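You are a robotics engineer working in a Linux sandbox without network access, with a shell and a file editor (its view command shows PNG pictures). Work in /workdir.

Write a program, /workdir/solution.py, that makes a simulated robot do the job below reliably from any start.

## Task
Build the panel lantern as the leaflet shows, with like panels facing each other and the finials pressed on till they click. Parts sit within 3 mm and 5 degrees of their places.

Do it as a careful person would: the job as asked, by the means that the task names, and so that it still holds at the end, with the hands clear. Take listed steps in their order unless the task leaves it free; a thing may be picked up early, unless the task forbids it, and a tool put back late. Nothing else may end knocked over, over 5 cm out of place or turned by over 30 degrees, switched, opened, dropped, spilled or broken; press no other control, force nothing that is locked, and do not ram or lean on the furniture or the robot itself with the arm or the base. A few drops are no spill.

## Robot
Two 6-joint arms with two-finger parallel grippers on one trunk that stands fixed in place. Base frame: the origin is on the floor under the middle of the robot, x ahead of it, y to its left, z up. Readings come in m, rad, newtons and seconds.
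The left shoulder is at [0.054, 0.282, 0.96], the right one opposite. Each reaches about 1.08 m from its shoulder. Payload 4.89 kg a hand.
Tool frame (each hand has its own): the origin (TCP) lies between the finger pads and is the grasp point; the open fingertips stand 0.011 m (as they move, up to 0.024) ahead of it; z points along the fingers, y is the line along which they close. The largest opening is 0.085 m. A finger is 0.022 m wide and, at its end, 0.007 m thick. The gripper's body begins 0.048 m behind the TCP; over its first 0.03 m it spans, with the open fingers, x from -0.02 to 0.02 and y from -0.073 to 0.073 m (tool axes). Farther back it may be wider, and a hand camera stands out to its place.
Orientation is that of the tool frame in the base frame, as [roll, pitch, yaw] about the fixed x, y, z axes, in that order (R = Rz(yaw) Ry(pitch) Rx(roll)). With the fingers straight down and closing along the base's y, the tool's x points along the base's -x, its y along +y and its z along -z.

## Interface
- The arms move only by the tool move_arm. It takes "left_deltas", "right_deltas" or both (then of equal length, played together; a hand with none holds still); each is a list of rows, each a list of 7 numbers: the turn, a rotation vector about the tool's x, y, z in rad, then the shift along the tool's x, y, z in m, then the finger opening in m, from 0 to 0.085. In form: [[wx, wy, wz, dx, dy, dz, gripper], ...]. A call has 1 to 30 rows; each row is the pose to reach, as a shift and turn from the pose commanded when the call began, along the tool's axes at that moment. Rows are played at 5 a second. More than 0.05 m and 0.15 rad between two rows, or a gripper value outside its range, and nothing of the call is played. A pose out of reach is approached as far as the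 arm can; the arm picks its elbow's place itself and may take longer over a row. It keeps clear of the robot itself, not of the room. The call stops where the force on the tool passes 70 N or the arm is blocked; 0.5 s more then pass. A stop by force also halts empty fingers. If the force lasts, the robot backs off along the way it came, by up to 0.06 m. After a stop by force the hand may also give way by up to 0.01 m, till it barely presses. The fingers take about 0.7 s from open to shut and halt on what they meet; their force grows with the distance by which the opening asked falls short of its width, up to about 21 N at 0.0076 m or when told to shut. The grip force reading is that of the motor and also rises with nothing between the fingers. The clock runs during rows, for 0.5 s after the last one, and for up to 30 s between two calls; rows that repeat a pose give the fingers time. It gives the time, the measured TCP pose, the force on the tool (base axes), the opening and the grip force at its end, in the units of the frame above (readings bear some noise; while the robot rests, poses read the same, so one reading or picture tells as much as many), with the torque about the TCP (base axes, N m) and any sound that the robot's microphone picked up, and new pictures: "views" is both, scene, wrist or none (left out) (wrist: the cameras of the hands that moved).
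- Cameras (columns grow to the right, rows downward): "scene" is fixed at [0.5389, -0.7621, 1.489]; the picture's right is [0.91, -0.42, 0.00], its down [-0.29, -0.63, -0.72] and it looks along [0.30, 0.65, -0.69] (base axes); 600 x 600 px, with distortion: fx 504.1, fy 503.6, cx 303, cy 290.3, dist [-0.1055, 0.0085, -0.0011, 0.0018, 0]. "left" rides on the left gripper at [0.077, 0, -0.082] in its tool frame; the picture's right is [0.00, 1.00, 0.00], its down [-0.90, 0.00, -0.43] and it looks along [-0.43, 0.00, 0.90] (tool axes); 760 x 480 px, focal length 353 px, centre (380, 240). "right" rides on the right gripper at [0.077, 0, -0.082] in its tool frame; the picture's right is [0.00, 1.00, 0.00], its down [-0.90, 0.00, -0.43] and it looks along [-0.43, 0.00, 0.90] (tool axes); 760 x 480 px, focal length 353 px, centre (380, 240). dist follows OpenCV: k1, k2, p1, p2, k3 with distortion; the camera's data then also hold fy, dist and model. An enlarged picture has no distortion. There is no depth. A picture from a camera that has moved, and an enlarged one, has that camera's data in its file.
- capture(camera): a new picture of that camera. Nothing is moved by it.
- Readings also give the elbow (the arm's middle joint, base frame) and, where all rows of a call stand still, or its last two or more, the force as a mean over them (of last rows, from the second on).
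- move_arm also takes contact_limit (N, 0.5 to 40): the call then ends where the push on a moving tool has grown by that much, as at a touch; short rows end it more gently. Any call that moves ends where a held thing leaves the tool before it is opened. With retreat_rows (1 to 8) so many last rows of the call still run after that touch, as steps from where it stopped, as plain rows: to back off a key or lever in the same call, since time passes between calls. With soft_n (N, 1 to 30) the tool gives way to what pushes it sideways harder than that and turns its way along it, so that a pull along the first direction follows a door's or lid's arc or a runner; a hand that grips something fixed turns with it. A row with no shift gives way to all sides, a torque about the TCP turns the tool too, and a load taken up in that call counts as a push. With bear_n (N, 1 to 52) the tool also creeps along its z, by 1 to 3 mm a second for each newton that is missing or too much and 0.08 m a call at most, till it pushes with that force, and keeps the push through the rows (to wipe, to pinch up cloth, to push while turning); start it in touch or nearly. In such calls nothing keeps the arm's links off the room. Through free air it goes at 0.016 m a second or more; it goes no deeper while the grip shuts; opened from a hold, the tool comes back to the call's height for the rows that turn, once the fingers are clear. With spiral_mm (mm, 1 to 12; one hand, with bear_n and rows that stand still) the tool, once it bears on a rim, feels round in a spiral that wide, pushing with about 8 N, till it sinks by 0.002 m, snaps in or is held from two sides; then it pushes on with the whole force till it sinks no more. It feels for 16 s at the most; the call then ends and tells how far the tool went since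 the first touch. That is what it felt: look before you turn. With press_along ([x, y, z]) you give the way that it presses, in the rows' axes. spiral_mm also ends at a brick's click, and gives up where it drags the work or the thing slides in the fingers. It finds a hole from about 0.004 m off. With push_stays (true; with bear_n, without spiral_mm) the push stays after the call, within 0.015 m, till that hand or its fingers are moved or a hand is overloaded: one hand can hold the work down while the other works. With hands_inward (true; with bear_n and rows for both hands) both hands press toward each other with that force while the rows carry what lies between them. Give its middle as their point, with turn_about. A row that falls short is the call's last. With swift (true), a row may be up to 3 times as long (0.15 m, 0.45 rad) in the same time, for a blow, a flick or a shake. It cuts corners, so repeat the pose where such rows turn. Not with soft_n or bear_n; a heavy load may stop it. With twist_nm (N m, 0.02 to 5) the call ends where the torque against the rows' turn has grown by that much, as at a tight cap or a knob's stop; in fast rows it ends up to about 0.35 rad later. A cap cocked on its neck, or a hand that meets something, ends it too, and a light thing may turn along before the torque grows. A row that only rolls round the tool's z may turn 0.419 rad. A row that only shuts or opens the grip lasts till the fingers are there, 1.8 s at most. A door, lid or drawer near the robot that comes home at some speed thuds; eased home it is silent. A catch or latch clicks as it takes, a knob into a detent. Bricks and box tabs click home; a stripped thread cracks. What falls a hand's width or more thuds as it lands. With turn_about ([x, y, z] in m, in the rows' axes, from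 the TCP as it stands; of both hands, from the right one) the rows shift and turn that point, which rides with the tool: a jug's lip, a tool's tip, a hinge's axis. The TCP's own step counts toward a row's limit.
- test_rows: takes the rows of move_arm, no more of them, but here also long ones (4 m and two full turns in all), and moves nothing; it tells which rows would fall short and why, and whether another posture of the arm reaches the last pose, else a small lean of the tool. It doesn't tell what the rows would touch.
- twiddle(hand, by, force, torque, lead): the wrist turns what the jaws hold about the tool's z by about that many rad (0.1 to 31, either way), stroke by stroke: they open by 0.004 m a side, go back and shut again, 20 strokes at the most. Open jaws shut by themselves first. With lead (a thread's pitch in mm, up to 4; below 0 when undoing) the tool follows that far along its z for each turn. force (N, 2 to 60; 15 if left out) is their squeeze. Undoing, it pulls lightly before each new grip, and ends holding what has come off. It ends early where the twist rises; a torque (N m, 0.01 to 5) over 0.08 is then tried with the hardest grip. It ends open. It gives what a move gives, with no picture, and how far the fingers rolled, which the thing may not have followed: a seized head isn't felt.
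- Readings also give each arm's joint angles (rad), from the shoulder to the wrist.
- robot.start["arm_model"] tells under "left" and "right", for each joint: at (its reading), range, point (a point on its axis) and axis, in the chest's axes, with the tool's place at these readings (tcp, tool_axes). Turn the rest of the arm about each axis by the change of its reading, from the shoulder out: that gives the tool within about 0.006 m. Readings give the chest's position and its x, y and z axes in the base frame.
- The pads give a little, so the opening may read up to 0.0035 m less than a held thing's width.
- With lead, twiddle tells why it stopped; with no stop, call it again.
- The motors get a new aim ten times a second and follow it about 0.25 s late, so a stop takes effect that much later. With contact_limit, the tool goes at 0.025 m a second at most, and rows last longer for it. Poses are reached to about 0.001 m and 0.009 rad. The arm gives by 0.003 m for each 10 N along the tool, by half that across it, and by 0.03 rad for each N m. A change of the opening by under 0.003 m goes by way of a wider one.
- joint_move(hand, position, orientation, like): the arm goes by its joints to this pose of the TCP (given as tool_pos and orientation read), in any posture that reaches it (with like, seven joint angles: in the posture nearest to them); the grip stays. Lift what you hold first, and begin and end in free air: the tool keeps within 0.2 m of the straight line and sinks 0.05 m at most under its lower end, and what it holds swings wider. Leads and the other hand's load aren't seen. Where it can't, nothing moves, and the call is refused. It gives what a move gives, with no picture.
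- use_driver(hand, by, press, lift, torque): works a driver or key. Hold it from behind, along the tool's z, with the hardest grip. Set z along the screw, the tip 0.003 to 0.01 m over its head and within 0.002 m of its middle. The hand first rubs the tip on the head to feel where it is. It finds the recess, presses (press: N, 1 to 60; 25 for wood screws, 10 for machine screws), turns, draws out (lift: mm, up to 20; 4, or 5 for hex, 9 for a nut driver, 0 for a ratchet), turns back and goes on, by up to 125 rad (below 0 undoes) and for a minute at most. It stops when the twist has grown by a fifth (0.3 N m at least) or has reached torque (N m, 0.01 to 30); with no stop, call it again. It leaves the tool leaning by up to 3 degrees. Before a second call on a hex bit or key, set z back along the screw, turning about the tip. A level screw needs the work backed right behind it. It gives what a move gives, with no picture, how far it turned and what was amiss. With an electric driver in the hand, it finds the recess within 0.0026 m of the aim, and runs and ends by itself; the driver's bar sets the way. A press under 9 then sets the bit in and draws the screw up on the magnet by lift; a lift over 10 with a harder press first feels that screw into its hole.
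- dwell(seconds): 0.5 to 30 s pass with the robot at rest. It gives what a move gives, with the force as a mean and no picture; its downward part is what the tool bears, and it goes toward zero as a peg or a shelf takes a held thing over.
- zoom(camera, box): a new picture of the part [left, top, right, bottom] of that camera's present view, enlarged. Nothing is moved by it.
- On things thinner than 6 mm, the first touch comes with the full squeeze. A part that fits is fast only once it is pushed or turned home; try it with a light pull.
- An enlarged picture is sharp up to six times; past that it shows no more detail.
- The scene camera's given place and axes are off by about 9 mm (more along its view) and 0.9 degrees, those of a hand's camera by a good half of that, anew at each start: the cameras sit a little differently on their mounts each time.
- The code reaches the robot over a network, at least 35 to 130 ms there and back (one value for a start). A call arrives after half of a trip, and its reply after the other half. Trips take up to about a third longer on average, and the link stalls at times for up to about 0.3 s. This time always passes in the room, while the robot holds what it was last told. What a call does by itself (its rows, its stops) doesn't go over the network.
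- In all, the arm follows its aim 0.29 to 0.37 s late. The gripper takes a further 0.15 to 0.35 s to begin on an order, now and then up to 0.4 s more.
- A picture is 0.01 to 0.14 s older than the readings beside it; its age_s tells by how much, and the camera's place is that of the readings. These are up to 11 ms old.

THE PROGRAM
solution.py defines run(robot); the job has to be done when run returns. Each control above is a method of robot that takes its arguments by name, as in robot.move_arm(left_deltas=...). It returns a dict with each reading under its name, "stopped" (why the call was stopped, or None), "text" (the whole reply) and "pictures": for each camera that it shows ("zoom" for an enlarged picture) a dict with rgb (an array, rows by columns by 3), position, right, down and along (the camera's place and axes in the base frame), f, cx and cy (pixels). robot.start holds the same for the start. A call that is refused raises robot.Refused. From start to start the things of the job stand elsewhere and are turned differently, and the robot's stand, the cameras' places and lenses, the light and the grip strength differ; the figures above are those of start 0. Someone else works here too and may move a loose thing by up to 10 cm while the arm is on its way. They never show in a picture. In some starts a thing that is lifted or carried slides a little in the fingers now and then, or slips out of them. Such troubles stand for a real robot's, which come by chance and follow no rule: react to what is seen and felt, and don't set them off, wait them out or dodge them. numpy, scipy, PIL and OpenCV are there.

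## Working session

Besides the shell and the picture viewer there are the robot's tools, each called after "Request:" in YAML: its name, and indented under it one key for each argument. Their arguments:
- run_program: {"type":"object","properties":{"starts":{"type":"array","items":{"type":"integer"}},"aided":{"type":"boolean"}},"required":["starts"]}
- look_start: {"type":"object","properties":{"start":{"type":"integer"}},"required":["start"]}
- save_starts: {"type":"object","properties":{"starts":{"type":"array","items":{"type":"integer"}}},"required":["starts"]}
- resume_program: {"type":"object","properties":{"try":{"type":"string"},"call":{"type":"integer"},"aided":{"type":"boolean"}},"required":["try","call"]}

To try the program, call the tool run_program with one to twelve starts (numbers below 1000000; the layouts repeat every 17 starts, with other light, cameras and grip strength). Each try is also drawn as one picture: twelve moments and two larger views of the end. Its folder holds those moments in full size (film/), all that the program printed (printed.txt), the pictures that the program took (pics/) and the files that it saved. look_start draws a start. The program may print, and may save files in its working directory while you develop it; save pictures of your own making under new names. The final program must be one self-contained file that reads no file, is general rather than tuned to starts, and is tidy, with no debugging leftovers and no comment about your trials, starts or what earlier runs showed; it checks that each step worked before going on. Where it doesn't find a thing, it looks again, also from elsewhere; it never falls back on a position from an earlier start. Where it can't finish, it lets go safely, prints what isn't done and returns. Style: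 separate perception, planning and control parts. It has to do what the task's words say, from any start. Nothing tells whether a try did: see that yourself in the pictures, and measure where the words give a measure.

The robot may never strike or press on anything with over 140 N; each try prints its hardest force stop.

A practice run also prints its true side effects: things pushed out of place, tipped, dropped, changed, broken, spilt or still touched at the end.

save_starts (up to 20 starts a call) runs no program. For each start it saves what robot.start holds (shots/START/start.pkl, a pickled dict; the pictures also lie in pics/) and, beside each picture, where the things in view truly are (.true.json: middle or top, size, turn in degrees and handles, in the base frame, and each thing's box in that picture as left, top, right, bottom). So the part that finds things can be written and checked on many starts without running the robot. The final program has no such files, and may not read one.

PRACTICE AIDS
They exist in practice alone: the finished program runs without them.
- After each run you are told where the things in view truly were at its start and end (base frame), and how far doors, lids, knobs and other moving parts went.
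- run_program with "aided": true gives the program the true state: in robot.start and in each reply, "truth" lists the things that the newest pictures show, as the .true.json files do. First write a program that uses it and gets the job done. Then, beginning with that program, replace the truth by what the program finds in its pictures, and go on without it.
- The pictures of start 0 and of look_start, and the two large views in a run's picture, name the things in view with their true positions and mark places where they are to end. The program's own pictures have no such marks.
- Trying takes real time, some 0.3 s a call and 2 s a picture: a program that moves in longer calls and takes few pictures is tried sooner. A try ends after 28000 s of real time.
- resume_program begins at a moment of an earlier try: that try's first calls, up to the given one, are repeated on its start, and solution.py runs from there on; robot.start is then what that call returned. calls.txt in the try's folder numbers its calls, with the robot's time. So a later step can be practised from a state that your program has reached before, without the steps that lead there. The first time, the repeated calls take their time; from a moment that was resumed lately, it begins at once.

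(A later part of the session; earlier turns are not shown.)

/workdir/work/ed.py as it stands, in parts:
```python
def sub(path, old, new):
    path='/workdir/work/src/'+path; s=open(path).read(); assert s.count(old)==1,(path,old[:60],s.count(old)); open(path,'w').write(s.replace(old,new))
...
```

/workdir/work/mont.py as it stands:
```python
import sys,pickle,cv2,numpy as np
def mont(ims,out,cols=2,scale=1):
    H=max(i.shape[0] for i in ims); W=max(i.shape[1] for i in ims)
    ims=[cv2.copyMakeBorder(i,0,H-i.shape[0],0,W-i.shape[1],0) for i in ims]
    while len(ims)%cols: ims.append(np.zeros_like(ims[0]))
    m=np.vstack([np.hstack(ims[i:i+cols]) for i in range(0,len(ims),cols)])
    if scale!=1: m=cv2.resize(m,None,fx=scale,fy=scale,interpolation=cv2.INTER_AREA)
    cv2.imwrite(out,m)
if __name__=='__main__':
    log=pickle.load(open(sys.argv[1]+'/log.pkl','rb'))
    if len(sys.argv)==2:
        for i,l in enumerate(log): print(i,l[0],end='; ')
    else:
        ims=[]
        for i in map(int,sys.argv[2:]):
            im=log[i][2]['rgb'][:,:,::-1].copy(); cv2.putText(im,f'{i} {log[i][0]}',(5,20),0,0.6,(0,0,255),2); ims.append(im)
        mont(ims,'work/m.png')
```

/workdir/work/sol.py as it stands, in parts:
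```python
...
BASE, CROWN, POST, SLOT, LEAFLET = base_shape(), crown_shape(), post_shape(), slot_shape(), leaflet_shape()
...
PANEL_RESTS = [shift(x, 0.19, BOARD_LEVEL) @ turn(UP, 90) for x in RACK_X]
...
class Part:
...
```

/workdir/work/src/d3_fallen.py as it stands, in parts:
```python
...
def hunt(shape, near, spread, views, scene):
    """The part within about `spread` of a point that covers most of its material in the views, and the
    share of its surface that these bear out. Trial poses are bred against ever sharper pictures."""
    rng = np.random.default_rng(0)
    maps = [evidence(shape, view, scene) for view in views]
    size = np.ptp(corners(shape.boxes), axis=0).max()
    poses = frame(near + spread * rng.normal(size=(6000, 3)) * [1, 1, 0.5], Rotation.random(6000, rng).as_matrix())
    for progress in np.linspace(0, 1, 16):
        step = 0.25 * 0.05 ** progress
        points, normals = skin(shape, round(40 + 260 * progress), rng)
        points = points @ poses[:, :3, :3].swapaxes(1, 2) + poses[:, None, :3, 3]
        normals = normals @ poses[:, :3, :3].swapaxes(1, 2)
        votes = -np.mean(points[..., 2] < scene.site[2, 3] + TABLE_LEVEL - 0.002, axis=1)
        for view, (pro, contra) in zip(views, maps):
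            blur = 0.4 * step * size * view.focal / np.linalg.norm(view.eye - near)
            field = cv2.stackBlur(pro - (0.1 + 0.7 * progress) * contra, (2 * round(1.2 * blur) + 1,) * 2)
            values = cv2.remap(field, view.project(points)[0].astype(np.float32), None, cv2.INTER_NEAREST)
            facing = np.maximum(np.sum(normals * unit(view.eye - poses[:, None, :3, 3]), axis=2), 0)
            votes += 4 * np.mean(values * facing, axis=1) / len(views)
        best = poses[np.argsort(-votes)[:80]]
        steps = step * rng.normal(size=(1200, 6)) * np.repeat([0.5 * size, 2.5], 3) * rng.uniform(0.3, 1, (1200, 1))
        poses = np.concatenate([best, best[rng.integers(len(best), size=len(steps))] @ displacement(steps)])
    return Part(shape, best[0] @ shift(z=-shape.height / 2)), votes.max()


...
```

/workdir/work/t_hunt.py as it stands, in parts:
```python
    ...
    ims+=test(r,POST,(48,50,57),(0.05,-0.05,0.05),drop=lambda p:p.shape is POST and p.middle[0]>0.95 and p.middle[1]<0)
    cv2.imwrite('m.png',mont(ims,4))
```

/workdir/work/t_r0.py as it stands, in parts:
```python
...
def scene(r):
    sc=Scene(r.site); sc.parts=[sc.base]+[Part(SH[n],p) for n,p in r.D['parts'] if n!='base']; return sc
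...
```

```bash
cd /workdir/work; cat src/g_job.py; cat dev.py; cat rec.py; cat t_plan.py; cat t_r0.py
```

```text
# ======================================================================================
# The job
# ======================================================================================

LOOSE_PARTS = {DIFFUSER: 1, CHIMNEY: 1, CANDLE: 1, FINIAL: 4}  # large ones first: they hide small ones
OVERVIEWS = ((0.68, 0.27, 1.17), (0.6, 0.2, 1.3), (0.75, 0.4, 1.25))  # places of the left camera
CALIBRATION_VIEWS = ((-10, 0, 0.3), (35, 22, 0.27), (-30, 30, 0.4), (-75, 8, 0.29), (10, 35, 0.33), (-45, 5, 0.36))
TABLE_PATCHES = [(x, y) for x in (-0.15, 0.12) for y in (-0.42, -0.14, 0.14, 0.42)]
TRIES = 6


class Job:
    def __init__(self, robot):
        self.scene = Scene(shift(0.9, 0, 0.78))
        self.scene.unexplored = block((0.55, 1.5), (-1, 1), (0.5, 0.96))
        self.hands = Hands(robot, self.scene)
        self.failures = []  # the transfers that went wrong in the present step

    def survey(self):
        """Finds the board, calibrates the cameras on it and finds all parts."""
        scene, views = self.scene, self.find_board()
        scene.unexplored = carried(join(block((-0.3, 0.3), (-0.7, 0.7), (TABLE_LEVEL, 0.065)),
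                                        block((0.2, 0.5), (-0.5, 0.5), (TABLE_LEVEL, 0.26))), scene.site)
        rack = [Part(shape, scene.site @ rest) for shape, rests in ((POST, POST_RESTS), (RED_PANEL, PANEL_RESTS)) for rest in rests]
        scene.parts += rack
        for plan in (CALIBRATION_VIEWS[:4], CALIBRATION_VIEWS[4:]):
            views += self.calibration_views(plan)
            poses = calibrate(views, scene.site, carried(join(*(part.boxes for part in rack)), np.linalg.inv(scene.site)))
            if poses:
                break
        else:
            raise Mishap('the base is not seen well enough')
        scene.site = scene.base.pose = poses[BASE]
        scene.parts = [scene.base, Part(CROWN, poses[CROWN]), *(Part(POST, scene.site @ rest) for rest in POST_RESTS)]
        scene.parts += [Part(shape, scene.site @ rest) for shape, rest in zip(rack_colours(views, scene), PANEL_RESTS)]
        scene.parts += filter(None, [find_leaflet(views, scene)])
        for shape, count in LOOSE_PARTS.items():
            find_parts(shape, count, spots(shape, views, scene)[:count + 2], views, scene)
        for shape, count in LOOSE_PARTS.items():
            self.search(shape, count, scene.site[:3, 3], views)
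        scene.unexplored = join()

    def find_board(self):
        axes = turn(EY, 8) @ FINGERS_DOWN
        views = []
        for x, y, z in OVERVIEWS:
            for side, arm in self.hands.arms.items():
                pose = moved(axes, (x, SIDES[side] * y - 0.05, z) - apply(axes, CAMERA_MOUNT[:3, 3]))
                if self.hands.travel(arm, pose):
                    views.append(self.hands.look(arm))
                    arm.camera.balance(views[-1].rgb)
            site = find_board(views[-2:])
            if site is not None:
                self.scene.site = self.scene.base.pose = site
                return views[-2:]
        raise Mishap('the board is not to be seen')

    def calibration_views(self, plan):
        views = []
        for side, arm in self.hands.arms.items():
            self.hands.park(self.hands.other(arm))
            for heading, tilt, distance in plan:
                axes = turn(UP, SIDES[side] * heading) @ turn(EY, -tilt) @ FINGERS_DOWN
                pose = moved(axes, apply(self.scene.site, -0.04 * EY) - apply(axes @ CAMERA_MOUNT, distance * UP))
                if self.hands.travel(arm, pose):
                    views.append(self.hands.look(arm))
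        return views

    def search(self, shape, count, near, views=()):
        """Looks over the table, from `near` outward, until so many loose parts of this shape are known."""
        scene, views, tried = self.scene, list(views), [np.full(3, np.inf)]
        patches = sorted(scene.floor(*np.transpose(TABLE_PATCHES)), key=lambda patch: np.linalg.norm(patch - near))
        for patch in [None] * bool(views) + [np.r_[near[:2], patches[0][2]]] * (not views) + patches:
            if len(scene.loose(shape)) >= count:
                break
            if patch is not None:
                views += self.hands.views_of(corners(box(patch, (0.2, 0.24, 0.02))), 0.32, 2, enlarged=False, steepness=0.75)
            for spot in spots(shape, views, scene)[:count + 1]:
                if len(scene.loose(shape)) < count and np.linalg.norm(tried - spot, axis=1).min() > 0.015:
                    tried.append(spot)
                    find_parts(shape, 1, [spot], self.close_views(shape, spot), scene)

    def close_views(self, shape, spot, subject=None):
        size = 1.3 * max(BULK[shape][1], shape.height)
        return self.hands.views_of(corners(box(spot + size / 2 * UP, np.full(3, size))), 0.2, 2, subject)

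    def inspect(self, part):
        """Takes a close look at a part. Returns whether it is there."""
        scene = self.scene
        floor = scene.floor(*apply(np.linalg.inv(scene.site), part.middle)[:2])
        if part.shape in BULK and part.points[:, 2].min() < floor[2] + 0.015:
            found = identify(part.shape, floor, self.close_views(part.shape, floor, part), scene.things(part))
            part.pose = found.pose if found.score > SURE else part.pose
            return found.score > SURE
        views = self.hands.views_of(part.points, 0.25, 2, part)
        heights = np.outer((0, 0.008, 0.016, 0.024, 0.032), UP)
        return refit(part, views, scene, 0.0012, 1.5, least=0.45, shifts=heights).score > 0.45

    def locate(self, part, poses):
        """Looks for a part at these poses, and returns whether it is at one of them. If it isn't, it is
        struck from the scene and searched for on the table."""
        near = part.middle
        for pose in poses:
            part.pose = pose
            if self.inspect(part):
                return True
        self.scene.parts.remove(part)
        if part.shape in BULK:
            self.search(part.shape, len(self.scene.loose(part.shape)) + 1, near)
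        return False

    def sits(self, part, place, views):
        """Whether the part is in its place. Where the views do not show that, a closer look decides."""
        expected = part.pose
        found = refit(part, views, self.scene, 0.001, 1.2, least=0.4, shifts=np.outer((0, 0.007), UP))
        return (found.score > 0.4 and place.holds(part)) or (self.locate(part, [expected]) and place.holds(part))

    def plan(self, part, places):
        """The best transfer to the first of the places that allows one. Grips that have failed count less."""
        obstacles = self.scene.obstacles(part)
        picks = plan_picks(part, obstacles)
        for pick in picks:
            pick.cost += 0.7 * sum(map(pick.resembles, self.failures))
        transfers = (transfer for place in places for transfer in plan_transfers(picks, place, obstacles)[:6])
        return next((transfer for transfer in transfers if has_route(transfer, obstacles)), None)

    def choose(self, seat):
        """The loose part that is best taken to the seat. One that is nearly in it comes first."""
        def distance(part):
            return np.linalg.norm(part.middle - Part(seat.shape, seat.home).middle)

        parts = sorted(self.scene.loose(seat.shape), key=distance)
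        if len(parts) == 1 or distance(parts[0]) < 0.05:
            return parts[0]
        transfers = [transfer for part in parts if (transfer := self.plan(part, [seat]))]
        return min(transfers, key=lambda t: t.cost + distance(t.part)).part if transfers else parts[0]

    def carry_out(self, transfer):
        """Moves a part to its place, and returns whether it sits there. After a mishap the hand is left
        empty and clear, and the part is looked for."""
        hands, part, place = self.hands, transfer.part, transfer.place
        arm, opening = hands.arms[transfer.side], HANDLING[part.shape].opening
        origin, home = part.pose @ transfer.pick_turn, place.home @ transfer.place_turn
        try:
            hands.pick(transfer)
            hands.insert(transfer)
        except Mishap:
            self.failures.append(transfer)
            if arm.load:
                hands.put_back(transfer, origin)
            arm.let_go(opening)
            self.locate(part, [pose for pose in (origin, home) if np.hypot(*(pose - part.pose)[:2, 3]) < 0.04])
            raise
        arm.let_go(opening)
        if part.shape is FINIAL and place.posts and not arm.clicked:
            raise Mishap('the finial has come loose again')
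        part.pose, views = home, hands.both_views(part.points)
        refit_supports(place.supports[:1], views, self.scene)
        return self.sits(part, place, views)

    def set_aside(self, part):
        transfer = self.plan(part, free_spots(self.scene, part))
        if transfer:
            self.carry_out(transfer)
        return transfer is not None

    def clear_the_way(self):
        """Fetches the finials that the finished lantern would put out of reach."""
        for part in self.scene.loose(FINIAL):
            picks = plan_picks(part, join(self.scene.obstacles(part), finished_lantern(self.scene)))
            if min((pick.cost for pick in picks), default=np.inf) > 2.5 and self.locate(part, [part.pose]):
                self.set_aside(part)

    def install(self, shape, number):
        """Makes one try at a step of the leaflet, or at what has to be done before it."""
        scene, seat = self.scene, Seat(self.scene, shape, number)
        if not scene.loose(shape) and shape in BULK:
            self.search(shape, 1, scene.site[:3, 3])
        if not scene.loose(shape):
            raise Mishap(f'no {shape.name} is to be found')
        part = self.choose(seat)
        if shape in BULK and not self.locate(part, [part.pose]):
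            raise Mishap(f'the {shape.name} is not where it was')
        if shape is FINIAL or not seat.holds(part):
            transfer = self.plan(part, [seat])
            if not transfer:
                self.make_room(part)
                raise Mishap(f'the {shape.name} cannot be taken straight to its place')
            if not self.carry_out(transfer):
                raise Mishap(f'the {shape.name} does not sit in its place')
        scene.built[shape, number] = part

    def make_room(self, part):
        """Sets a part aside, or else the nearest loose part that can be."""
        def distance(other):
            return np.linalg.norm(other.middle - part.middle)

        others = {part, *(other for shape in LOOSE_PARTS for other in self.scene.loose(shape))}
        for other in sorted(others, key=distance):
            if distance(other) < 0.15 and self.set_aside(other):
                return

    def review(self):
        """Looks over the top of the lantern, and takes back the steps whose parts have been put out of place."""
        scene, crown = self.scene, self.scene.built[CROWN, 0]
        views = self.hands.views_of(np.vstack([crown.points, crown.points + 0.025 * UP]), 0.24, 2, crown)
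        refit_supports([crown], views, scene)
        for step, part in list(scene.built.items()):
            if part.shape in (DIFFUSER, FINIAL):
                del scene.built[step]
                if self.sits(part, Seat(scene, *step), views):
                    scene.built[step] = part

    def assemble(self):
        """Takes the steps that are not done yet, in their order."""
        for shape, number in BUILD_ORDER:
            self.failures = []
            for _ in range(TRIES):
                try:
                    if (shape, number) not in self.scene.built:
                        self.install(shape, number)
                    break
                except Mishap as mishap:
                    print(f'Trying again: {mishap}.')
            else:
                raise Mishap(f'the {shape.name} could not be fitted')

    def build(self):
        self.survey()
        with contextlib.suppress(Mishap):
            self.clear_the_way()
        for _ in range(2):
            if len(self.scene.built) < len(BUILD_ORDER):
                self.assemble()
                self.review()


def run(robot):
    job = Job(robot)
    try:
        job.build()
    except Mishap as mishap:
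        print(f'Giving up: {mishap}.')
    for arm in job.hands.arms.values():
        with contextlib.suppress(Mishap):
            job.hands.park(arm)
    missing = [shape.name for shape, number in BUILD_ORDER if (shape, number) not in job.scene.built]
    print(f'Not done: {", ".join(missing)}.' if missing else 'The lantern is built.')
# ---- development wrapper (not part of the final program) ----
import pickle as _pk, time as _tm, traceback as _tb, os as _os, resource as _rs
np.set_printoptions(suppress=True,precision=1,linewidth=220)
_L=open('log.txt','w',buffering=1); _D={'views':[],'fits':[],'truth':[]}; _S={'t':0,'depth':0,'n':0,'job':None,'truth':[],'tag':''}
def _log(*a): print('%6.1f'%_S['t'],' '*_S['depth'],*a,file=_L)
def _rel(p):
    j=_S['job']; return (np.asarray(p)-(j.scene.site[:3,3] if j else 0))*1000
class _Robot:
    def __init__(s,r): s.r=r; s.start=r.start; s.Refused=r.Refused
    def move_arm(s,**k):
        r=s.r.move_arm(**k); _S['t']=r['t']; _S['n']+=1; _S['last']=(k,r); return r
    def zoom(s,**k):
        r=s.r.zoom(**k); _S['n']+=1; _S['truth']=r.get('truth') or []; _D['truth'].append(_S['truth']); return r
_play=Arm.play
def _p(self,poses,**o):
    try: return _play(self,poses,**o)
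    finally:
        k,r=_S['last']; d=difference(poses[-1],self.pose)
        _log('#%d'%_S['n'],self.side[0],'%d rows'%len(poses),_rel(self.pose[:3,3]),'e',(self.pose-poses[-1])[:3,3]*1000,'%.2f'%np.degrees(np.linalg.norm(d[3:])),'F',np.array(r[self.side+'_wrist_force']),'w%.1f'%(self.width*1000),'sl%.0f'%(1000*joints_for(self.side,self.pose)[1]),o or '',('load',_rel(self.load.pose[:3,3])) if self.load else '',(r['stopped'] or '').replace('the force on the tool changed by as much as was asked','touch')[:160],*[l for l in r['text'].split('\n') if not l.startswith(('left','right','chest','t:','stopped'))])
Arm.play=_p
_look=Arm.look
def _lk(self,points,rb):
    v=_look(self,points,rb); v.id=len(_D['views']); _os.makedirs('v',exist_ok=True); cv2.imwrite('v/%03d.png'%v.id,v.rgb[:,:,::-1],[cv2.IMWRITE_PNG_COMPRESSION,1])
    _D['views'].append(dict(side=self.side,given_pose=v.given_pose,focal=v.focal,centre=v.centre,robot_boxes=v.robot_boxes,tag=_S['tag'],t=_S['t']))
    _log('view',v.id,self.side[0],'f%.0f'%v.focal,'eye',_rel(v.eye)); return v
Arm.look=_lk
_fit=fit
def fit(shape,guess,views,obstacles,metres,degrees,pivot=None):
    f=_fit(shape,guess,views,obstacles,metres,degrees,pivot)
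    who=_tb.extract_stack(limit=3); who=who[-2].name if who[-2].name!='refit' else who[-3].name
    if who not in('calibrate','identify'):
        a,b=Part(shape,guess),Part(shape,f.pose); tr=_near(b)
        _log('fit',len(_D['fits']),shape.name,[v.id for v in views],'%.2f/%d'%(f.score,f.count),'mid',_rel(b.middle),'d0',(f.pose-guess)[:3,3]*1000,'dR',np.degrees(guess[:3,:3]@difference(guess,f.pose)[3:]),'tilt%.1f'%angle_between(f.pose[:3,2],UP),tr)
    _D['fits'].append(dict(shape=shape.name,guess=guess,views=[v.id for v in views],obstacles=obstacles.astype(np.float32),metres=metres,degrees=degrees,pivot=pivot,pose=f.pose,score=f.score,who=who,tag=_S['tag']))
    return f
def _near(b):
    T=[t for t in _S['truth'] if b.shape.name.split()[-1] in t['name']]
    if not T: return ''
    t=min(T,key=lambda t:np.linalg.norm(t['centre']-b.middle)); return 'TRUE-fit %s t%s'%((t['centre']-b.middle)*1000,t.get('tilt'))
def _desc(x):
    if isinstance(x,Part): return '%s@%s t%.0f'%(x.shape.name,_rel(x.middle).round(),angle_between(x.pose[:3,2],UP))
    if isinstance(x,Shape): return x.name
    if isinstance(x,Arm): return x.side
    if isinstance(x,Transfer): return '%s %s t%.0f%s c%.1f %s'%(_desc(x.part),x.side,angle_between(x.grip[:3,2],-UP),'^' if x.grip[2,0]>0.01 else '',x.cost,x.style)
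    if isinstance(x,Search): return str(x.offset*1000)
    if isinstance(x,Fit): return 'Fit %.2f %s'%(x.score,None if x.pose is None else _rel(x.pose[:3,3]))
    if isinstance(x,(bool,int,float,np.bool_)): return str(x)
    if isinstance(x,list) and x and isinstance(x[0],Part): return ', '.join(map(_desc,x))
    return ''
def _wrap(f,name):
    def g(*a,**k):
        if name=='install': _S['tag']='%s%d'%(a[1].name,a[2])
        _log('>',name,*filter(None,map(_desc,a))); _S['depth']+=1
        try: r=f(*a,**k)
        except Exception as e: _S['depth']-=1; _log('!',name,repr(e)); raise
        _S['depth']-=1
        if _desc(r): _log('<',name,_desc(r))
        return r
    return g
for _c,_ns in ((Job,'survey search inspect sits carry_out set_aside clear_the_way install review'),(Hands,'park pick measure insert feel_in send_home put_back')):
    for _n in _ns.split():
        if hasattr(_c,_n): setattr(_c,_n,_wrap(getattr(_c,_n),_n))
_ro=Search.rule_out
def _r(s,o): _log('ruled out',o*1000); _ro(s,o)
Search.rule_out=_r
identify=_wrap(identify,'identify'); find_parts=_wrap(find_parts,'find_parts')
_init=Job.__init__
def _ji(s,r): _S['job']=s; _init(s,r)
Job.__init__=_ji
_run=run
def run(robot):
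    try: _run(_Robot(robot))
    except Exception: _log(_tb.format_exc()); print(_tb.format_exc()[-600:])
    finally:
        j=_S['job']; _D['cams']={k:(a.camera.gain,a.camera.error,a.camera.offset) for k,a in j.hands.arms.items()}; _D['site']=j.scene.site
        _D['parts']=[(p.shape.name,p.pose) for p in j.scene.parts]
        _pk.dump(_D,open('dev.pkl','wb')); m='t %.0f s, cpu %.0f s, %d views, %d calls, %d MB'%(_S['t'],_tm.process_time(),len(_D['views']),_S['n'],_rs.getrusage(0).ru_maxrss/1024); _log(m); print(m)
import pickle,cv2,numpy as np,glob
import sol as S, viz
from mont import mont
np.set_printoptions(precision=1,suppress=True,linewidth=200)
SH={s.name:s for s in (S.BASE,S.CROWN,S.POST,S.LEAFLET,S.CANDLE,S.CHIMNEY,S.DIFFUSER,S.FINIAL,S.BLUE_PANEL,S.RED_PANEL)}
class Rec:
    def __init__(s,name):
        s.name=name; s.dir='/workdir/runs/'+name; s.D=pickle.load(open(s.dir+'/dev.pkl','rb')); s.cams={}
        for k,(g,e,o) in s.D['cams'].items():
            c=S.Camera(); c.gain,c.error,c.offset=g,e,o; s.cams[k]=c
        s.fits=s.D['fits']; s.site=s.D['site']
    def view(s,i):
        d=s.D['views'][i]; v=S.View.__new__(S.View); v.rgb=np.ascontiguousarray(cv2.imread(f'{s.dir}/v/{i:03d}.png')[:,:,::-1])
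        v.camera=s.cams[d['side']]; v.robot_boxes=d['robot_boxes']; v.given_pose=d['given_pose']; v.focal=d['focal']; v.centre=d['centre']; v.id=i; v.side=d['side']; return v
    def args(s,k):
        f=s.fits[k]; return SH[f['shape']],f['guess'],[s.view(i) for i in f['views']],f['obstacles'].astype(float),f['metres'],f['degrees'],f['pivot']
    def truth(s,k,pose=None):
        f=s.fits[k]; p=S.Part(SH[f['shape']],f['pose'] if pose is None else pose)
        T=[t for i in f['views'] for t in s.D['truth'][i] if f['shape'].split()[-1] in t['name']]
        if not T: return None,None
        t=min(T,key=lambda t:np.linalg.norm(t['centre']-p.middle)); return (t['centre']-p.middle)*1000,t
    def show(s,k,pose=None,full=True,size=420):
        sh,g,views,ob,*_=s.args(k); pose=s.fits[k]['pose'] if pose is None else pose; ims=[]
        for v in views:
            if full:
                im=viz.image(v); viz.support(im,v,sh,pose,ob)
            else: im=viz.panel(v,[S.Part(sh,pose)],ob,size)
            cv2.putText(im,f'{s.name} f{k} v{v.id}',(5,15),0,0.5,(0,0,255),1); ims.append(im)
        return ims
def runs(pat): return [Rec(d.split('/')[-1]) for d in sorted(glob.glob('/workdir/runs/'+pat)) if glob.glob(d+'/dev.pkl')]
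import sys,time,numpy as np
sys.path.insert(0,'/workdir/work')
import sol as S
from layouts import layout
np.set_printoptions(suppress=True,precision=3,linewidth=200)
LEAF={0:(177,-142,6),1:(207,-100,3),2:(198,73,1),4:(176,-105,-18),6:(198,-30,-19),7:(203,-83,3),8:(191,-85,2),9:(157,-28,-12),10:(191,-78,13),12:(209,9,0),15:(170,21,14),16:(184,8,9)}
def mkscene(s):
    B,th=layout(s); sc=S.Scene(S.frame(B)); site=sc.site; l=LEAF.get(s%17,(190,0,0))
    sc.parts+=[S.Part(S.CROWN,site@S.CROWN_REST),S.Part(S.LEAFLET,site@S.shift(l[0]/1000,l[1]/1000,S.TABLE_LEVEL)@S.turn(S.UP,l[2]))]+[S.Part(S.POST,site@X) for X in S.POST_RESTS]+[S.Part(sh,site@X) for sh,X in zip((S.RED_PANEL,)*2+(S.BLUE_PANEL,)*2,S.PANEL_RESTS)]
    for t in th:
        sh={'candle':S.CANDLE,'chimney':S.CHIMNEY,'diffuser':S.DIFFUSER,'finial':S.FINIAL}[t['name'].split()[-1]]
        R=S.turn(S.UP,t['yaw'])@S.turn(S.EY,t['tilt']) if t['tilt']>60 else S.turn(S.EY,-t['tilt'])@S.turn(S.UP,t['yaw'])
        sc.parts.append(S.Part(sh,S.frame(t['centre'])@R@S.shift(z=-sh.height/2)))
    return sc
if __name__=='__main__':
  for s in map(int,sys.argv[1:]):
    sc=mkscene(s); t0=time.time(); print(s,end=': ')
    for shape,k in S.BUILD_ORDER:
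        seat=S.Seat(sc,shape,k); how=S.HANDLING[shape]; T=[]
        for part in sorted(sc.loose(shape),key=lambda p:p.pose[0,3] if shape is not S.FINIAL else np.linalg.norm(p.middle-seat.home[:3,3])):
            ob=sc.obstacles(part); op=S.plan_picks(part,ob); T=S.plan_transfers(op,seat,ob)
            if T: break
        if T:
            t=T[0]; r=S.has_route(t,ob)
            print('%s%d %s%d%s %.1f%s%s|'%(shape.name[:2],k,t.side[0],round(S.angle_between(t.grip[:3,2],-S.UP)),'^' if t.grip[2,0]>0.01 else '',t.cost,' %s'%(t.style,) if t.style[0] else '',('/%d'%(1000*(0.119-t.grip[2,3])) if shape in S.PANELS else '')+('' if r else ' NOROUTE')),end='')
        else: print(shape.name[:3],k,'NOPLAN(%s)|'%','.join({p.side for p in op}),end='')
        part.pose=seat.home; sc.built[shape,k]=part
    print('%.0fs'%(time.time()-t0),flush=True)
from rec import *
from sol import *
def scene(r):
    sc=Scene(r.site); sc.parts=[sc.base]+[Part(SH[n],p) for n,p in r.D['parts'] if n!='base']; return sc
if __name__=='__main__':
    r=Rec('019_start0'); sc=scene(r); print([(p.shape.name,((p.middle-sc.site[:3,3])*1000).round()) for p in sc.parts if p.shape is LEAFLET])
    part=min(sc.loose(POST),key=lambda p:abs(p.middle[0]-sc.site[0,3]+0.085)); seat=Seat(sc,POST,0); ob=sc.obstacles(part)
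    T=plan_transfers(plan_picks(part,ob),seat,ob); t=T[0]; print([(x.side,round(x.cost,2),round(angle_between(x.grip[:3,2],-UP))) for x in T[:6]])
    rigid=join(hand_boxes(0.018),finger_boxes(0.018),carried(POST.boxes,np.linalg.inv(t.grip)))
    a=moved(t.pick,0.03*UP); b=t.track[0]@t.grip
    print(joints_for('left',np.array([a,b])), clearance(arm_boxes('left',np.array([a,b]),rigid),ob))
    print(plan_route('left',a,b,rigid,ob))
    for up,far in ((0.04, 0), (0.08, 0.015), (0.13, 0.01), (0.13, 0.05), (0.2, 0.08), (0.06, 0.08), (0.16, 0.2)):
        back = unit((SHOULDER_POINT - b[:3, 3]) * [1, 1, 0]); v=moved(b,up*UP+far*back); P,Lk=swing('left',b,v,np.linspace(0,1,9))
        print(up,far,joints_for('left',v)[1].round(3),1000*clearance(np.concatenate([Lk,carried(rigid,P)],1),ob))
    r=Rec('019_start8'); sc=scene(r); sc.parts=[p for p in sc.parts if p.shape in (BASE,LEAFLET) or (p.shape is FINIAL and p.middle[2]<0.8)]; part=sc.parts[-1]; print(part.middle)
    ob=sc.obstacles(part); P=plan_picks(part,ob); print([(x.side,round(x.cost,2),round(angle_between(x.grip[:3,2],-UP))) for x in P])
```

```bash
cd /workdir/work; cat t_slide.py; grep -h "slipped out" ../runs/0[12]*/printed.txt | sort | uniq -c; ls ../runs | wc -l; grep -c "slipped out" ../runs/0[12]*/printed.txt | grep -v ":0"; cat viz.py; cat lg.sh; cat st.py
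```

```text
import re,glob,numpy as np,collections
for d in sorted(glob.glob('/workdir/runs/01[5-9]_*')+glob.glob('/workdir/runs/02*')):
    try: L=open(d+'/log.txt').read().split('\n')
    except: continue
    ev=[];n=0;cur=None;ld=None;inm=False;pre=None
    for l in L:
        m=re.search(r'> insert (\w+( panel)?)@',l)
        if m: cur=m.group(1); n+=1
        m=re.search(r"'load', array\(\[([^\]]*)\]",l)
        if m:
            p=np.array([float(x) for x in m.group(1).split(',')])
        if '> measure' in l: inm=True; fits=[]; continue
        if inm and ' fit ' in l and cur and cur in l.split('[')[0]:
            sc=float(re.search(r'\] (\d\.\d+)/',l).group(1)); mid=np.array([float(x) for x in re.search(r'mid \[([^\]]*)\]',l).group(1).split()]); d0=np.array([float(x) for x in re.search(r'd0 \[([^\]]*)\]',l).group(1).split()])
            fits.append((sc,mid,d0))
        elif inm and ' fit ' not in l and ' view ' not in l:
            inm=False
            if fits:
                g=fits[0][1]-fits[0][2]; b=max(fits,key=lambda f:f[0]); s=b[1]-g
                if np.linalg.norm(s)>4.5: ev.append('%s@%s slid %s'%(cur,l.split()[0],s.round()))
        m=re.search(r"! (insert|pick) Mishap\('the (.*) slipped",l)
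        if m: ev.append('%s@%s OUT(%s)'%(m.group(2),l.split()[0],m.group(1)))
    print(d.split('/')[-1],n,'; '.join(ev))
      1 Trying again: the blue panel slipped out of the fingers.
      1 Trying again: the chimney slipped out of the fingers.
      1 Trying again: the crown slipped out of the fingers.
      2 Trying again: the diffuser slipped out of the fingers.
      2 Trying again: the finial slipped out of the fingers.
      1 Trying again: the red panel slipped out of the fingers.
58
../runs/020_start12/printed.txt:3
../runs/020_start13/printed.txt:1
../runs/021_start21/printed.txt:1
../runs/021_start25/printed.txt:2
../runs/021_start31/printed.txt:1
import sys; sys.path.insert(0,'/workdir/work')
import numpy as np,cv2
import sol as S
from mont import mont
def image(view,k=1):
    im=np.clip(view.rgb*view.camera.gain,0,255).astype(np.uint8)[:,:,::-1].copy()
    return cv2.resize(im,None,fx=k,fy=k,interpolation=cv2.INTER_CUBIC) if k!=1 else im
def draw(im,view,shape,pose,obst=None,k=1,col=(0,255,0)):
    P,N,h,o=shape.outline(S.apply(np.linalg.inv(pose),view.eye)); P=S.apply(pose,P)
    uv,_,ins=view.project(P); ok=ins&~S.hidden(view.eye,P,S.join(S.join() if obst is None else obst,view.robot_boxes,S.carried(shape.boxes,pose)))
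    for p,oo in zip(uv[ok],o[ok]): cv2.circle(im,tuple(np.round(((p+.5)*k-.5)*16).astype(int)),16,col if oo else (255,0,255),-1,cv2.LINE_AA,4)
def drawboxes(im,view,boxes,k=1,col=(255,255,0)):
    C=S.corners(boxes).reshape(-1,8,3)
    for c in C:
        uv,z,_=view.project(c)
        for i in range(8):
            for b in (1,2,4):
                if not i&b and min(z[i],z[i|b])>0.015 and abs(uv[[i,i|b]]).max()<5000: cv2.line(im,tuple(np.round((uv[i]+.5)*k-.5).astype(int)),tuple(np.round((uv[i|b]+.5)*k-.5).astype(int)),col,1)
def crop(im,view,pts,k=1,m=20):
    uv=view.project(pts)[0]*k; a=np.maximum(uv.min(0)-m,0).astype(int); b=(uv.max(0)+m).astype(int); return im[a[1]:b[1],a[0]:b[0]]
def support(im,view,shape,pose,obst,k=1):
    P,N,h,o=shape.outline(S.apply(np.linalg.inv(pose),view.eye)); P=S.apply(pose,P)
    uv,_,ins=view.project(P,4); ok=ins&~S.hidden(view.eye,P,S.join(obst,view.robot_boxes,S.carried(shape.boxes,pose)))
    t=S.trace(shape,pose,view,obst,pose,np.full(6,1e-4),1)
    if t is None: return
    sup=t.support(np.zeros(6),1.6*t.blur).max(1)
    for p,q in zip(uv[ok],sup): cv2.circle(im,tuple(np.round(((p+.5)*k-.5)*16).astype(int)),24,(0,int(255*min(1,q*1.3)),int(255*(1-q))),-1,cv2.LINE_AA,4)
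def panel(view,parts,obst,size=380,boxes=None):
    pts=np.vstack([p.points for p in parts[:1]]); uv=np.clip(view.project(pts)[0],0,[760,480]); k=min(4,size/(np.ptp(uv,axis=0).max()+8))
    im=image(view,k)
    for p in parts: support(im,view,p.shape,p.pose,S.join(obst,*[q.boxes for q in parts if q is not p]),k)
    if boxes is not None: drawboxes(im,view,boxes,k)
    c=(uv.min(0)+uv.max(0))/2*k; return cv2.getRectSubPix(im,(size,size),(float(c[0]),float(c[1])))
#!/bin/bash
# lg.sh run from-regex to-regex|count
f=/workdir/runs/$1/log.txt
n=$(grep -n -m${4:-1} -- "$2" $f | tail -1 | cut -d: -f1)
tail -n +$n $f | head -${3:-60} | sed "s/{'contact_limit': /L/; s/('load', array(/ld/; s/the force on the tool changed.*push on/touch/; s/the force on the tool changed[^.]*/touch/; s/; the commanded pose now.*//; s/stopped in row/row/; s/ (\(left\|right\) hand)//; s/  */ /g; s/\[ /[/g" | cut -c1-${W:-170}
import sys,re,glob,collections
tot=collections.defaultdict(lambda:[0,0])
for d in sorted(glob.glob(f'/workdir/runs/{sys.argv[1]}_start*'),key=lambda s:int(s.split('start')[1])):
    L=open(d+'/log.txt').read().split('\n'); out=[]
    for l in L:
        m=re.search(r'> install (\w+)',l)
        if m: out.append(' '+m.group(1)[:2]+':'); cur=m.group(1)
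        if not out: continue
        m=re.search(r'> carry_out .* (left|right) t(\S+)',l)
        if m: out.append(m.group(1)[0].upper()+m.group(2))
        if '< send_home True' in l: out.append('+'); tot[cur][0]+=1
        if 'ruled out' in l: out.append('-'); tot[cur][1]+=1
        if '< send_home False' in l: out.append('h')
        if '< feel_in False' in l: out.append('f')
        if '> inspect' in l and '> sits' in ''.join(L[L.index(l)-6:L.index(l)]): out.append('i')
        if '! install' in l: out.append('!')
    print(d.split('start')[1],''.join(out))
print(dict(tot))
```

```bash
cd /workdir/work; for f in $(grep -l "slipped out" ../runs/0*/log.txt); do echo "== $f"; grep -n -B2 "! \(insert\|pick\) Mishap('the .* slipped" $f | sed "s/('load', array(/ld/; s/  */ /g" | cut -c1-210; done; python3 t_slide.py | cut -c1-260 | tail -22
```

```text
== ../runs/020_start12/log.txt
635- 617.0 #261 l 1 rows [-84. 195.7 84. ] e [0.4 1. 0.7] 0.27 F [-1.2 0.4 0.6] w2.3 sl174 
636- 620.6 #262 l 12 rows [-84.4 193.4 130.9] e [ 0. -1.2 -0.4] 0.38 F [0.3 0.2 0.3] w0.2 sl162 {'contact_limit': 10} stopped in row 13 (left hand): the held thing left the tool; the commanded pose is now the m
637: 620.6 ! pick Mishap('the red panel slipped out of the fingers')
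--
800- 767.4 > insert diffuser@[ 9. -405. 20.] t0 right t30 c0.4 (0, 0)
801- 769.9 #326 r 17 rows [ 24.7 -220.5 151.4] e [ 28.7 -213.6 -41.3] 27.16 F [ 0.5 -0.9 -1.4] w0.0 sl158 stopped in row 8 (right hand): the held thing left the tool; the commanded pose is now the measured one
802: 769.9 ! insert Mishap('the diffuser slipped out of the fingers')
--
1178-1228.2 < park True
1179-1231.5 #519 r 16 rows [-127.9 0.8 236.2] e [-66.8 -52.4 42.1] 1.06 F [ 0.4 0. -0.1] w0.0 sl166 stopped in row 12 (right hand): the held thing left the tool; the commanded pose is now the measured one heard
1180:1231.5 ! insert Mishap('the finial slipped out of the fingers')
== ../runs/020_start13/log.txt
495- 480.7 > insert blue panel@[ 45. 190. 81.] t0 left t30 c1.9 (0, 0)
496- 482.8 #208 l 10 rows [ 20.6 155.7 229.1] e [ 56.8 146.5 -39.3] 0.70 F [ 1.5 2.4 -2.1] w0.0 sl34 stopped in row 7 (left hand): the held thing left the tool; the commanded pose is now the measured one
497: 482.8 ! insert Mishap('the blue panel slipped out of the fingers')
== ../runs/021_start21/log.txt
129- 132.7 > insert chimney@[-120. -436. 38.] t0 right t30 c0.3 (0, 0)
130- 135.2 #51 r 17 rows [ -66.4 -229.2 119.6] e [ -60.6 -227.5 -4.4] 13.48 F [-0.4 0.7 0.3] w0.0 sl266 stopped in row 8 (right hand): the held thing left the tool; the commanded pose is now the measured one
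131: 135.2 ! insert Mishap('the chimney slipped out of the fingers')
== ../runs/021_start25/log.txt
747- 674.2 < park True
748- 678.1 #296 r 20 rows [-69. -67.2 238. ] e [-62.6 -63.9 45.1] 0.50 F [-0.1 0.2 0.3] w0.1 sl132 stopped in row 16 (right hand): the held thing left the tool; the commanded pose is now the measured one heard:
749: 678.1 ! insert Mishap('the diffuser slipped out of the fingers')
--
1060-1030.6 < park True
1061-1035.1 #442 r 20 rows [-73.5 40.2 268.5] e [ -7.4 -15.8 75.6] 0.28 F [-0.4 -0.7 -1. ] w0.0 sl60 stopped in row 18 (right hand): the held thing left the tool; the commanded pose is now the measured one hear
1062:1035.1 ! insert Mishap('the finial slipped out of the fingers')
== ../runs/021_start31/log.txt
635- 578.2 < park True
636- 580.8 #246 r 17 rows [ -68.9 -203.6 175.7] e [ -10.4 -192.2 -10.5] 0.34 F [ 0.5 0. -1.2] w0.2 sl143 stopped in row 8 (right hand): the held thing left the tool; the commanded pose is now the measured one
637: 580.8 ! insert Mishap('the crown slipped out of the fingers')
019_start16 18 post@362.5 slid [ 0.  0. -5.]; post@421.8 slid [ 0.  0. -5.]; post@469.7 slid [-0. -2. -5.]; post@518.4 slid [-0. -0. -6.]; post@560.5 slid [-1. -1. -4.]; red panel@744.9 slid [-4.  1.  2.]
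019_start2 16 red panel@537.3 slid [-0.  1. -9.]
019_start3 16 
019_start6 16 post@199.9 slid [5. 0. 0.]
019_start7 18 post@207.3 slid [-5. -0.  1.]; blue panel@676.0 slid [ 2.  5. -1.]; blue panel@763.2 slid [ -0.   0. -11.]
019_start8 15 
019_start9 16 
020_start0 16 
020_start12 19 red panel@620.6 OUT(pick); red panel@685.6 slid [ 0.  0. -6.]; diffuser@769.9 OUT(insert); finial@1231.5 OUT(insert)
020_start13 9 chimney@192.7 slid [ -1.   0. -25.]; blue panel@482.8 OUT(insert)
020_start8 9 blue panel@497.0 slid [-2. -6. -2.]; blue panel@566.1 slid [0. 4. 3.]; blue panel@576.8 slid [-1. -8. -3.]
021_start17 16 
021_start18 17 
021_start21 17 chimney@135.2 OUT(insert)
021_start22 16 
021_start24 16 
021_start25 19 red panel@522.7 slid [ 1. -0. -8.]; diffuser@678.1 OUT(insert); finial@1035.1 OUT(insert)
021_start28 10 blue panel@512.9 slid [  5.   7. -26.]
021_start31 11 red panel@489.0 slid [ 5. -0. -3.]; crown@580.8 OUT(insert)
021_start32 17 
021_start33 16 
022_start22 0 
```

```bash
cd /workdir/work; cat ed.py; python3 - <<'E'
from ed import *
sub('src/d3_fallen.py',"""            field = cv2.stackBlur(pro - (0.1 + 0.7 * progress) * contra, (2 * round(1.2 * blur) + 1,) * 2)
            values = cv2.remap(field, view""","""            balance = np.float32(pro - (0.1 + 0.7 * progress) * contra)
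            balance = cv2.stackBlur(balance, (2 * round(1.2 * blur) + 1,) * 2)
            values = cv2.remap(balance, view""")
sub('src/g_job.py',"""        scene.parts += rack
""","""        rack += [Part(SLOT, scene.site @ rest) for rest in PANEL_RESTS]
        scene.parts += rack
""")
sub('src/g_job.py',"""        scene.parts += [Part(shape, scene.site @ rest) for shape, rest in zip(rack""","""        scene.parts += [Part(SLOT, scene.site @ rest) for rest in PANEL_RESTS]
        scene.parts += [Part(shape, scene.site @ rest) for shape, rest in zip(rack""")
sub('t_plan.py',"+[S.Part(S.POST,site@X) for X in S.POST_RESTS]","+[S.Part(S.POST,site@X) for X in S.POST_RESTS]+[S.Part(S.SLOT,site@X) for X in S.PANEL_RESTS]")
sub('rec.py',"S.BASE,S.CROWN","S.SLOT,S.BASE,S.CROWN")
sub('t_hunt.py',"cv2.imwrite('m.png',mont(ims,4))","mont(ims,'m.png',4)")
E
python3 build.py; python3 t_hunt.py
```

```text
def sub(path, old, new):
    path='/workdir/work/src/'+path; s=open(path).read(); assert s.count(old)==1,(path,old[:60],s.count(old)); open(path,'w').write(s.replace(old,new))
def cut(path, start, end, new):
    path='/workdir/work/src/'+path; s=open(path).read(); i=s.index(start); j=s.index(end,i) if end else len(s); open(path,'w').write(s[:i]+new+s[j:])Traceback (most recent call last):
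  File "<stdin>", line 2, in <module>
  File "/workdir/work/ed.py", line 2, in sub
    path='/workdir/work/src/'+path; s=open(path).read(); assert s.count(old)==1,(path,old[:60],s.count(old)); open(path,'w').write(s.replace(old,new))
                                      ~~~~^^^^^^
FileNotFoundError: [Errno 2] No such file or directory: '/workdir/work/src/src/d3_fallen.py'
Traceback (most recent call last):
  File "/workdir/work/t_hunt.py", line 15, in <module>
    ims=test(Rec('021_start31'),CROWN,(73,74),(-0.05,-0.15,0.02))
  File "/workdir/work/t_hunt.py", line 7, in test
    t0=time.time(); p,v=hunt(shape,apply(r.site,near),spread,V,sc); t1=time.time(); f=settle(p,V,sc); q=Part(shape,f.pose)
                        ~~~~^^^^^^^^^^^^^^^^^^^^^^^^^^^^^^^^^^^^^^
  File "/workdir/work/sol.py", line 968, in hunt
    field = cv2.stackBlur(pro - (0.1 + 0.7 * progress) * contra, (2 * round(1.2 * blur) + 1,) * 2)
cv2.error: OpenCV(4.12.0) /io/opencv/modules/imgproc/src/stackblur.cpp:1256: error: (-213:The function/feature is not implemented) Unsupported input format in StackBlur, the supported formats are: CV_8U, CV_16U, CV_16S and CV_32F. in function 'stackBlur'
```

```bash
cd /workdir/work; python3 - <<'E'
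from ed import *
sub('d3_fallen.py',"""            field = cv2.stackBlur(pro - (0.1 + 0.7 * progress) * contra, (2 * round(1.2 * blur) + 1,) * 2)
            values = cv2.remap(field, view""","""            balance = np.float32(pro - (0.1 + 0.7 * progress) * contra)
            balance = cv2.stackBlur(balance, (2 * round(1.2 * blur) + 1,) * 2)
            values = cv2.remap(balance, view""")
sub('g_job.py',"""        scene.parts += rack
""","""        rack += [Part(SLOT, scene.site @ rest) for rest in PANEL_RESTS]
        scene.parts += rack
""")
sub('g_job.py',"""        scene.parts += [Part(shape, scene.site @ rest) for shape, rest in zip(rack""","""        scene.parts += [Part(SLOT, scene.site @ rest) for rest in PANEL_RESTS]
        scene.parts += [Part(shape, scene.site @ rest) for shape, rest in zip(rack""")
E
sed -i 's/+\[S.Part(S.POST,site@X) for X in S.POST_RESTS\]/&+[S.Part(S.SLOT,site@X) for X in S.PANEL_RESTS]/' t_plan.py; sed -i 's/S.BASE,S.CROWN/S.SLOT,S.BASE,S.CROWN/' rec.py; sed -i "s/cv2.imwrite('m.png',mont(ims,4))/mont(ims,'m.png',4)/" t_hunt.py
python3 build.py; python3 t_hunt.py
```

```text
021_start31 crown vote 0.92 [-2.5  1.1  3. ] tilt 6 fit 0.79 [0.  0.2 1.5] tilt 0 true 0 1.7s 0.3s
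021_start28 blue panel vote 0.73 [ 7.4 -2.4 17.1] tilt 85 fit 0.51 [ 4.9  2.3 14. ] tilt 85 true 109 1.8s 0.2s
021_start28 post vote 0.17 [-235.2   21.5   83.7] tilt 97 fit 0.00 [-235.2   21.5   83.7] tilt 97 true 0 2.5s 0.0s
```

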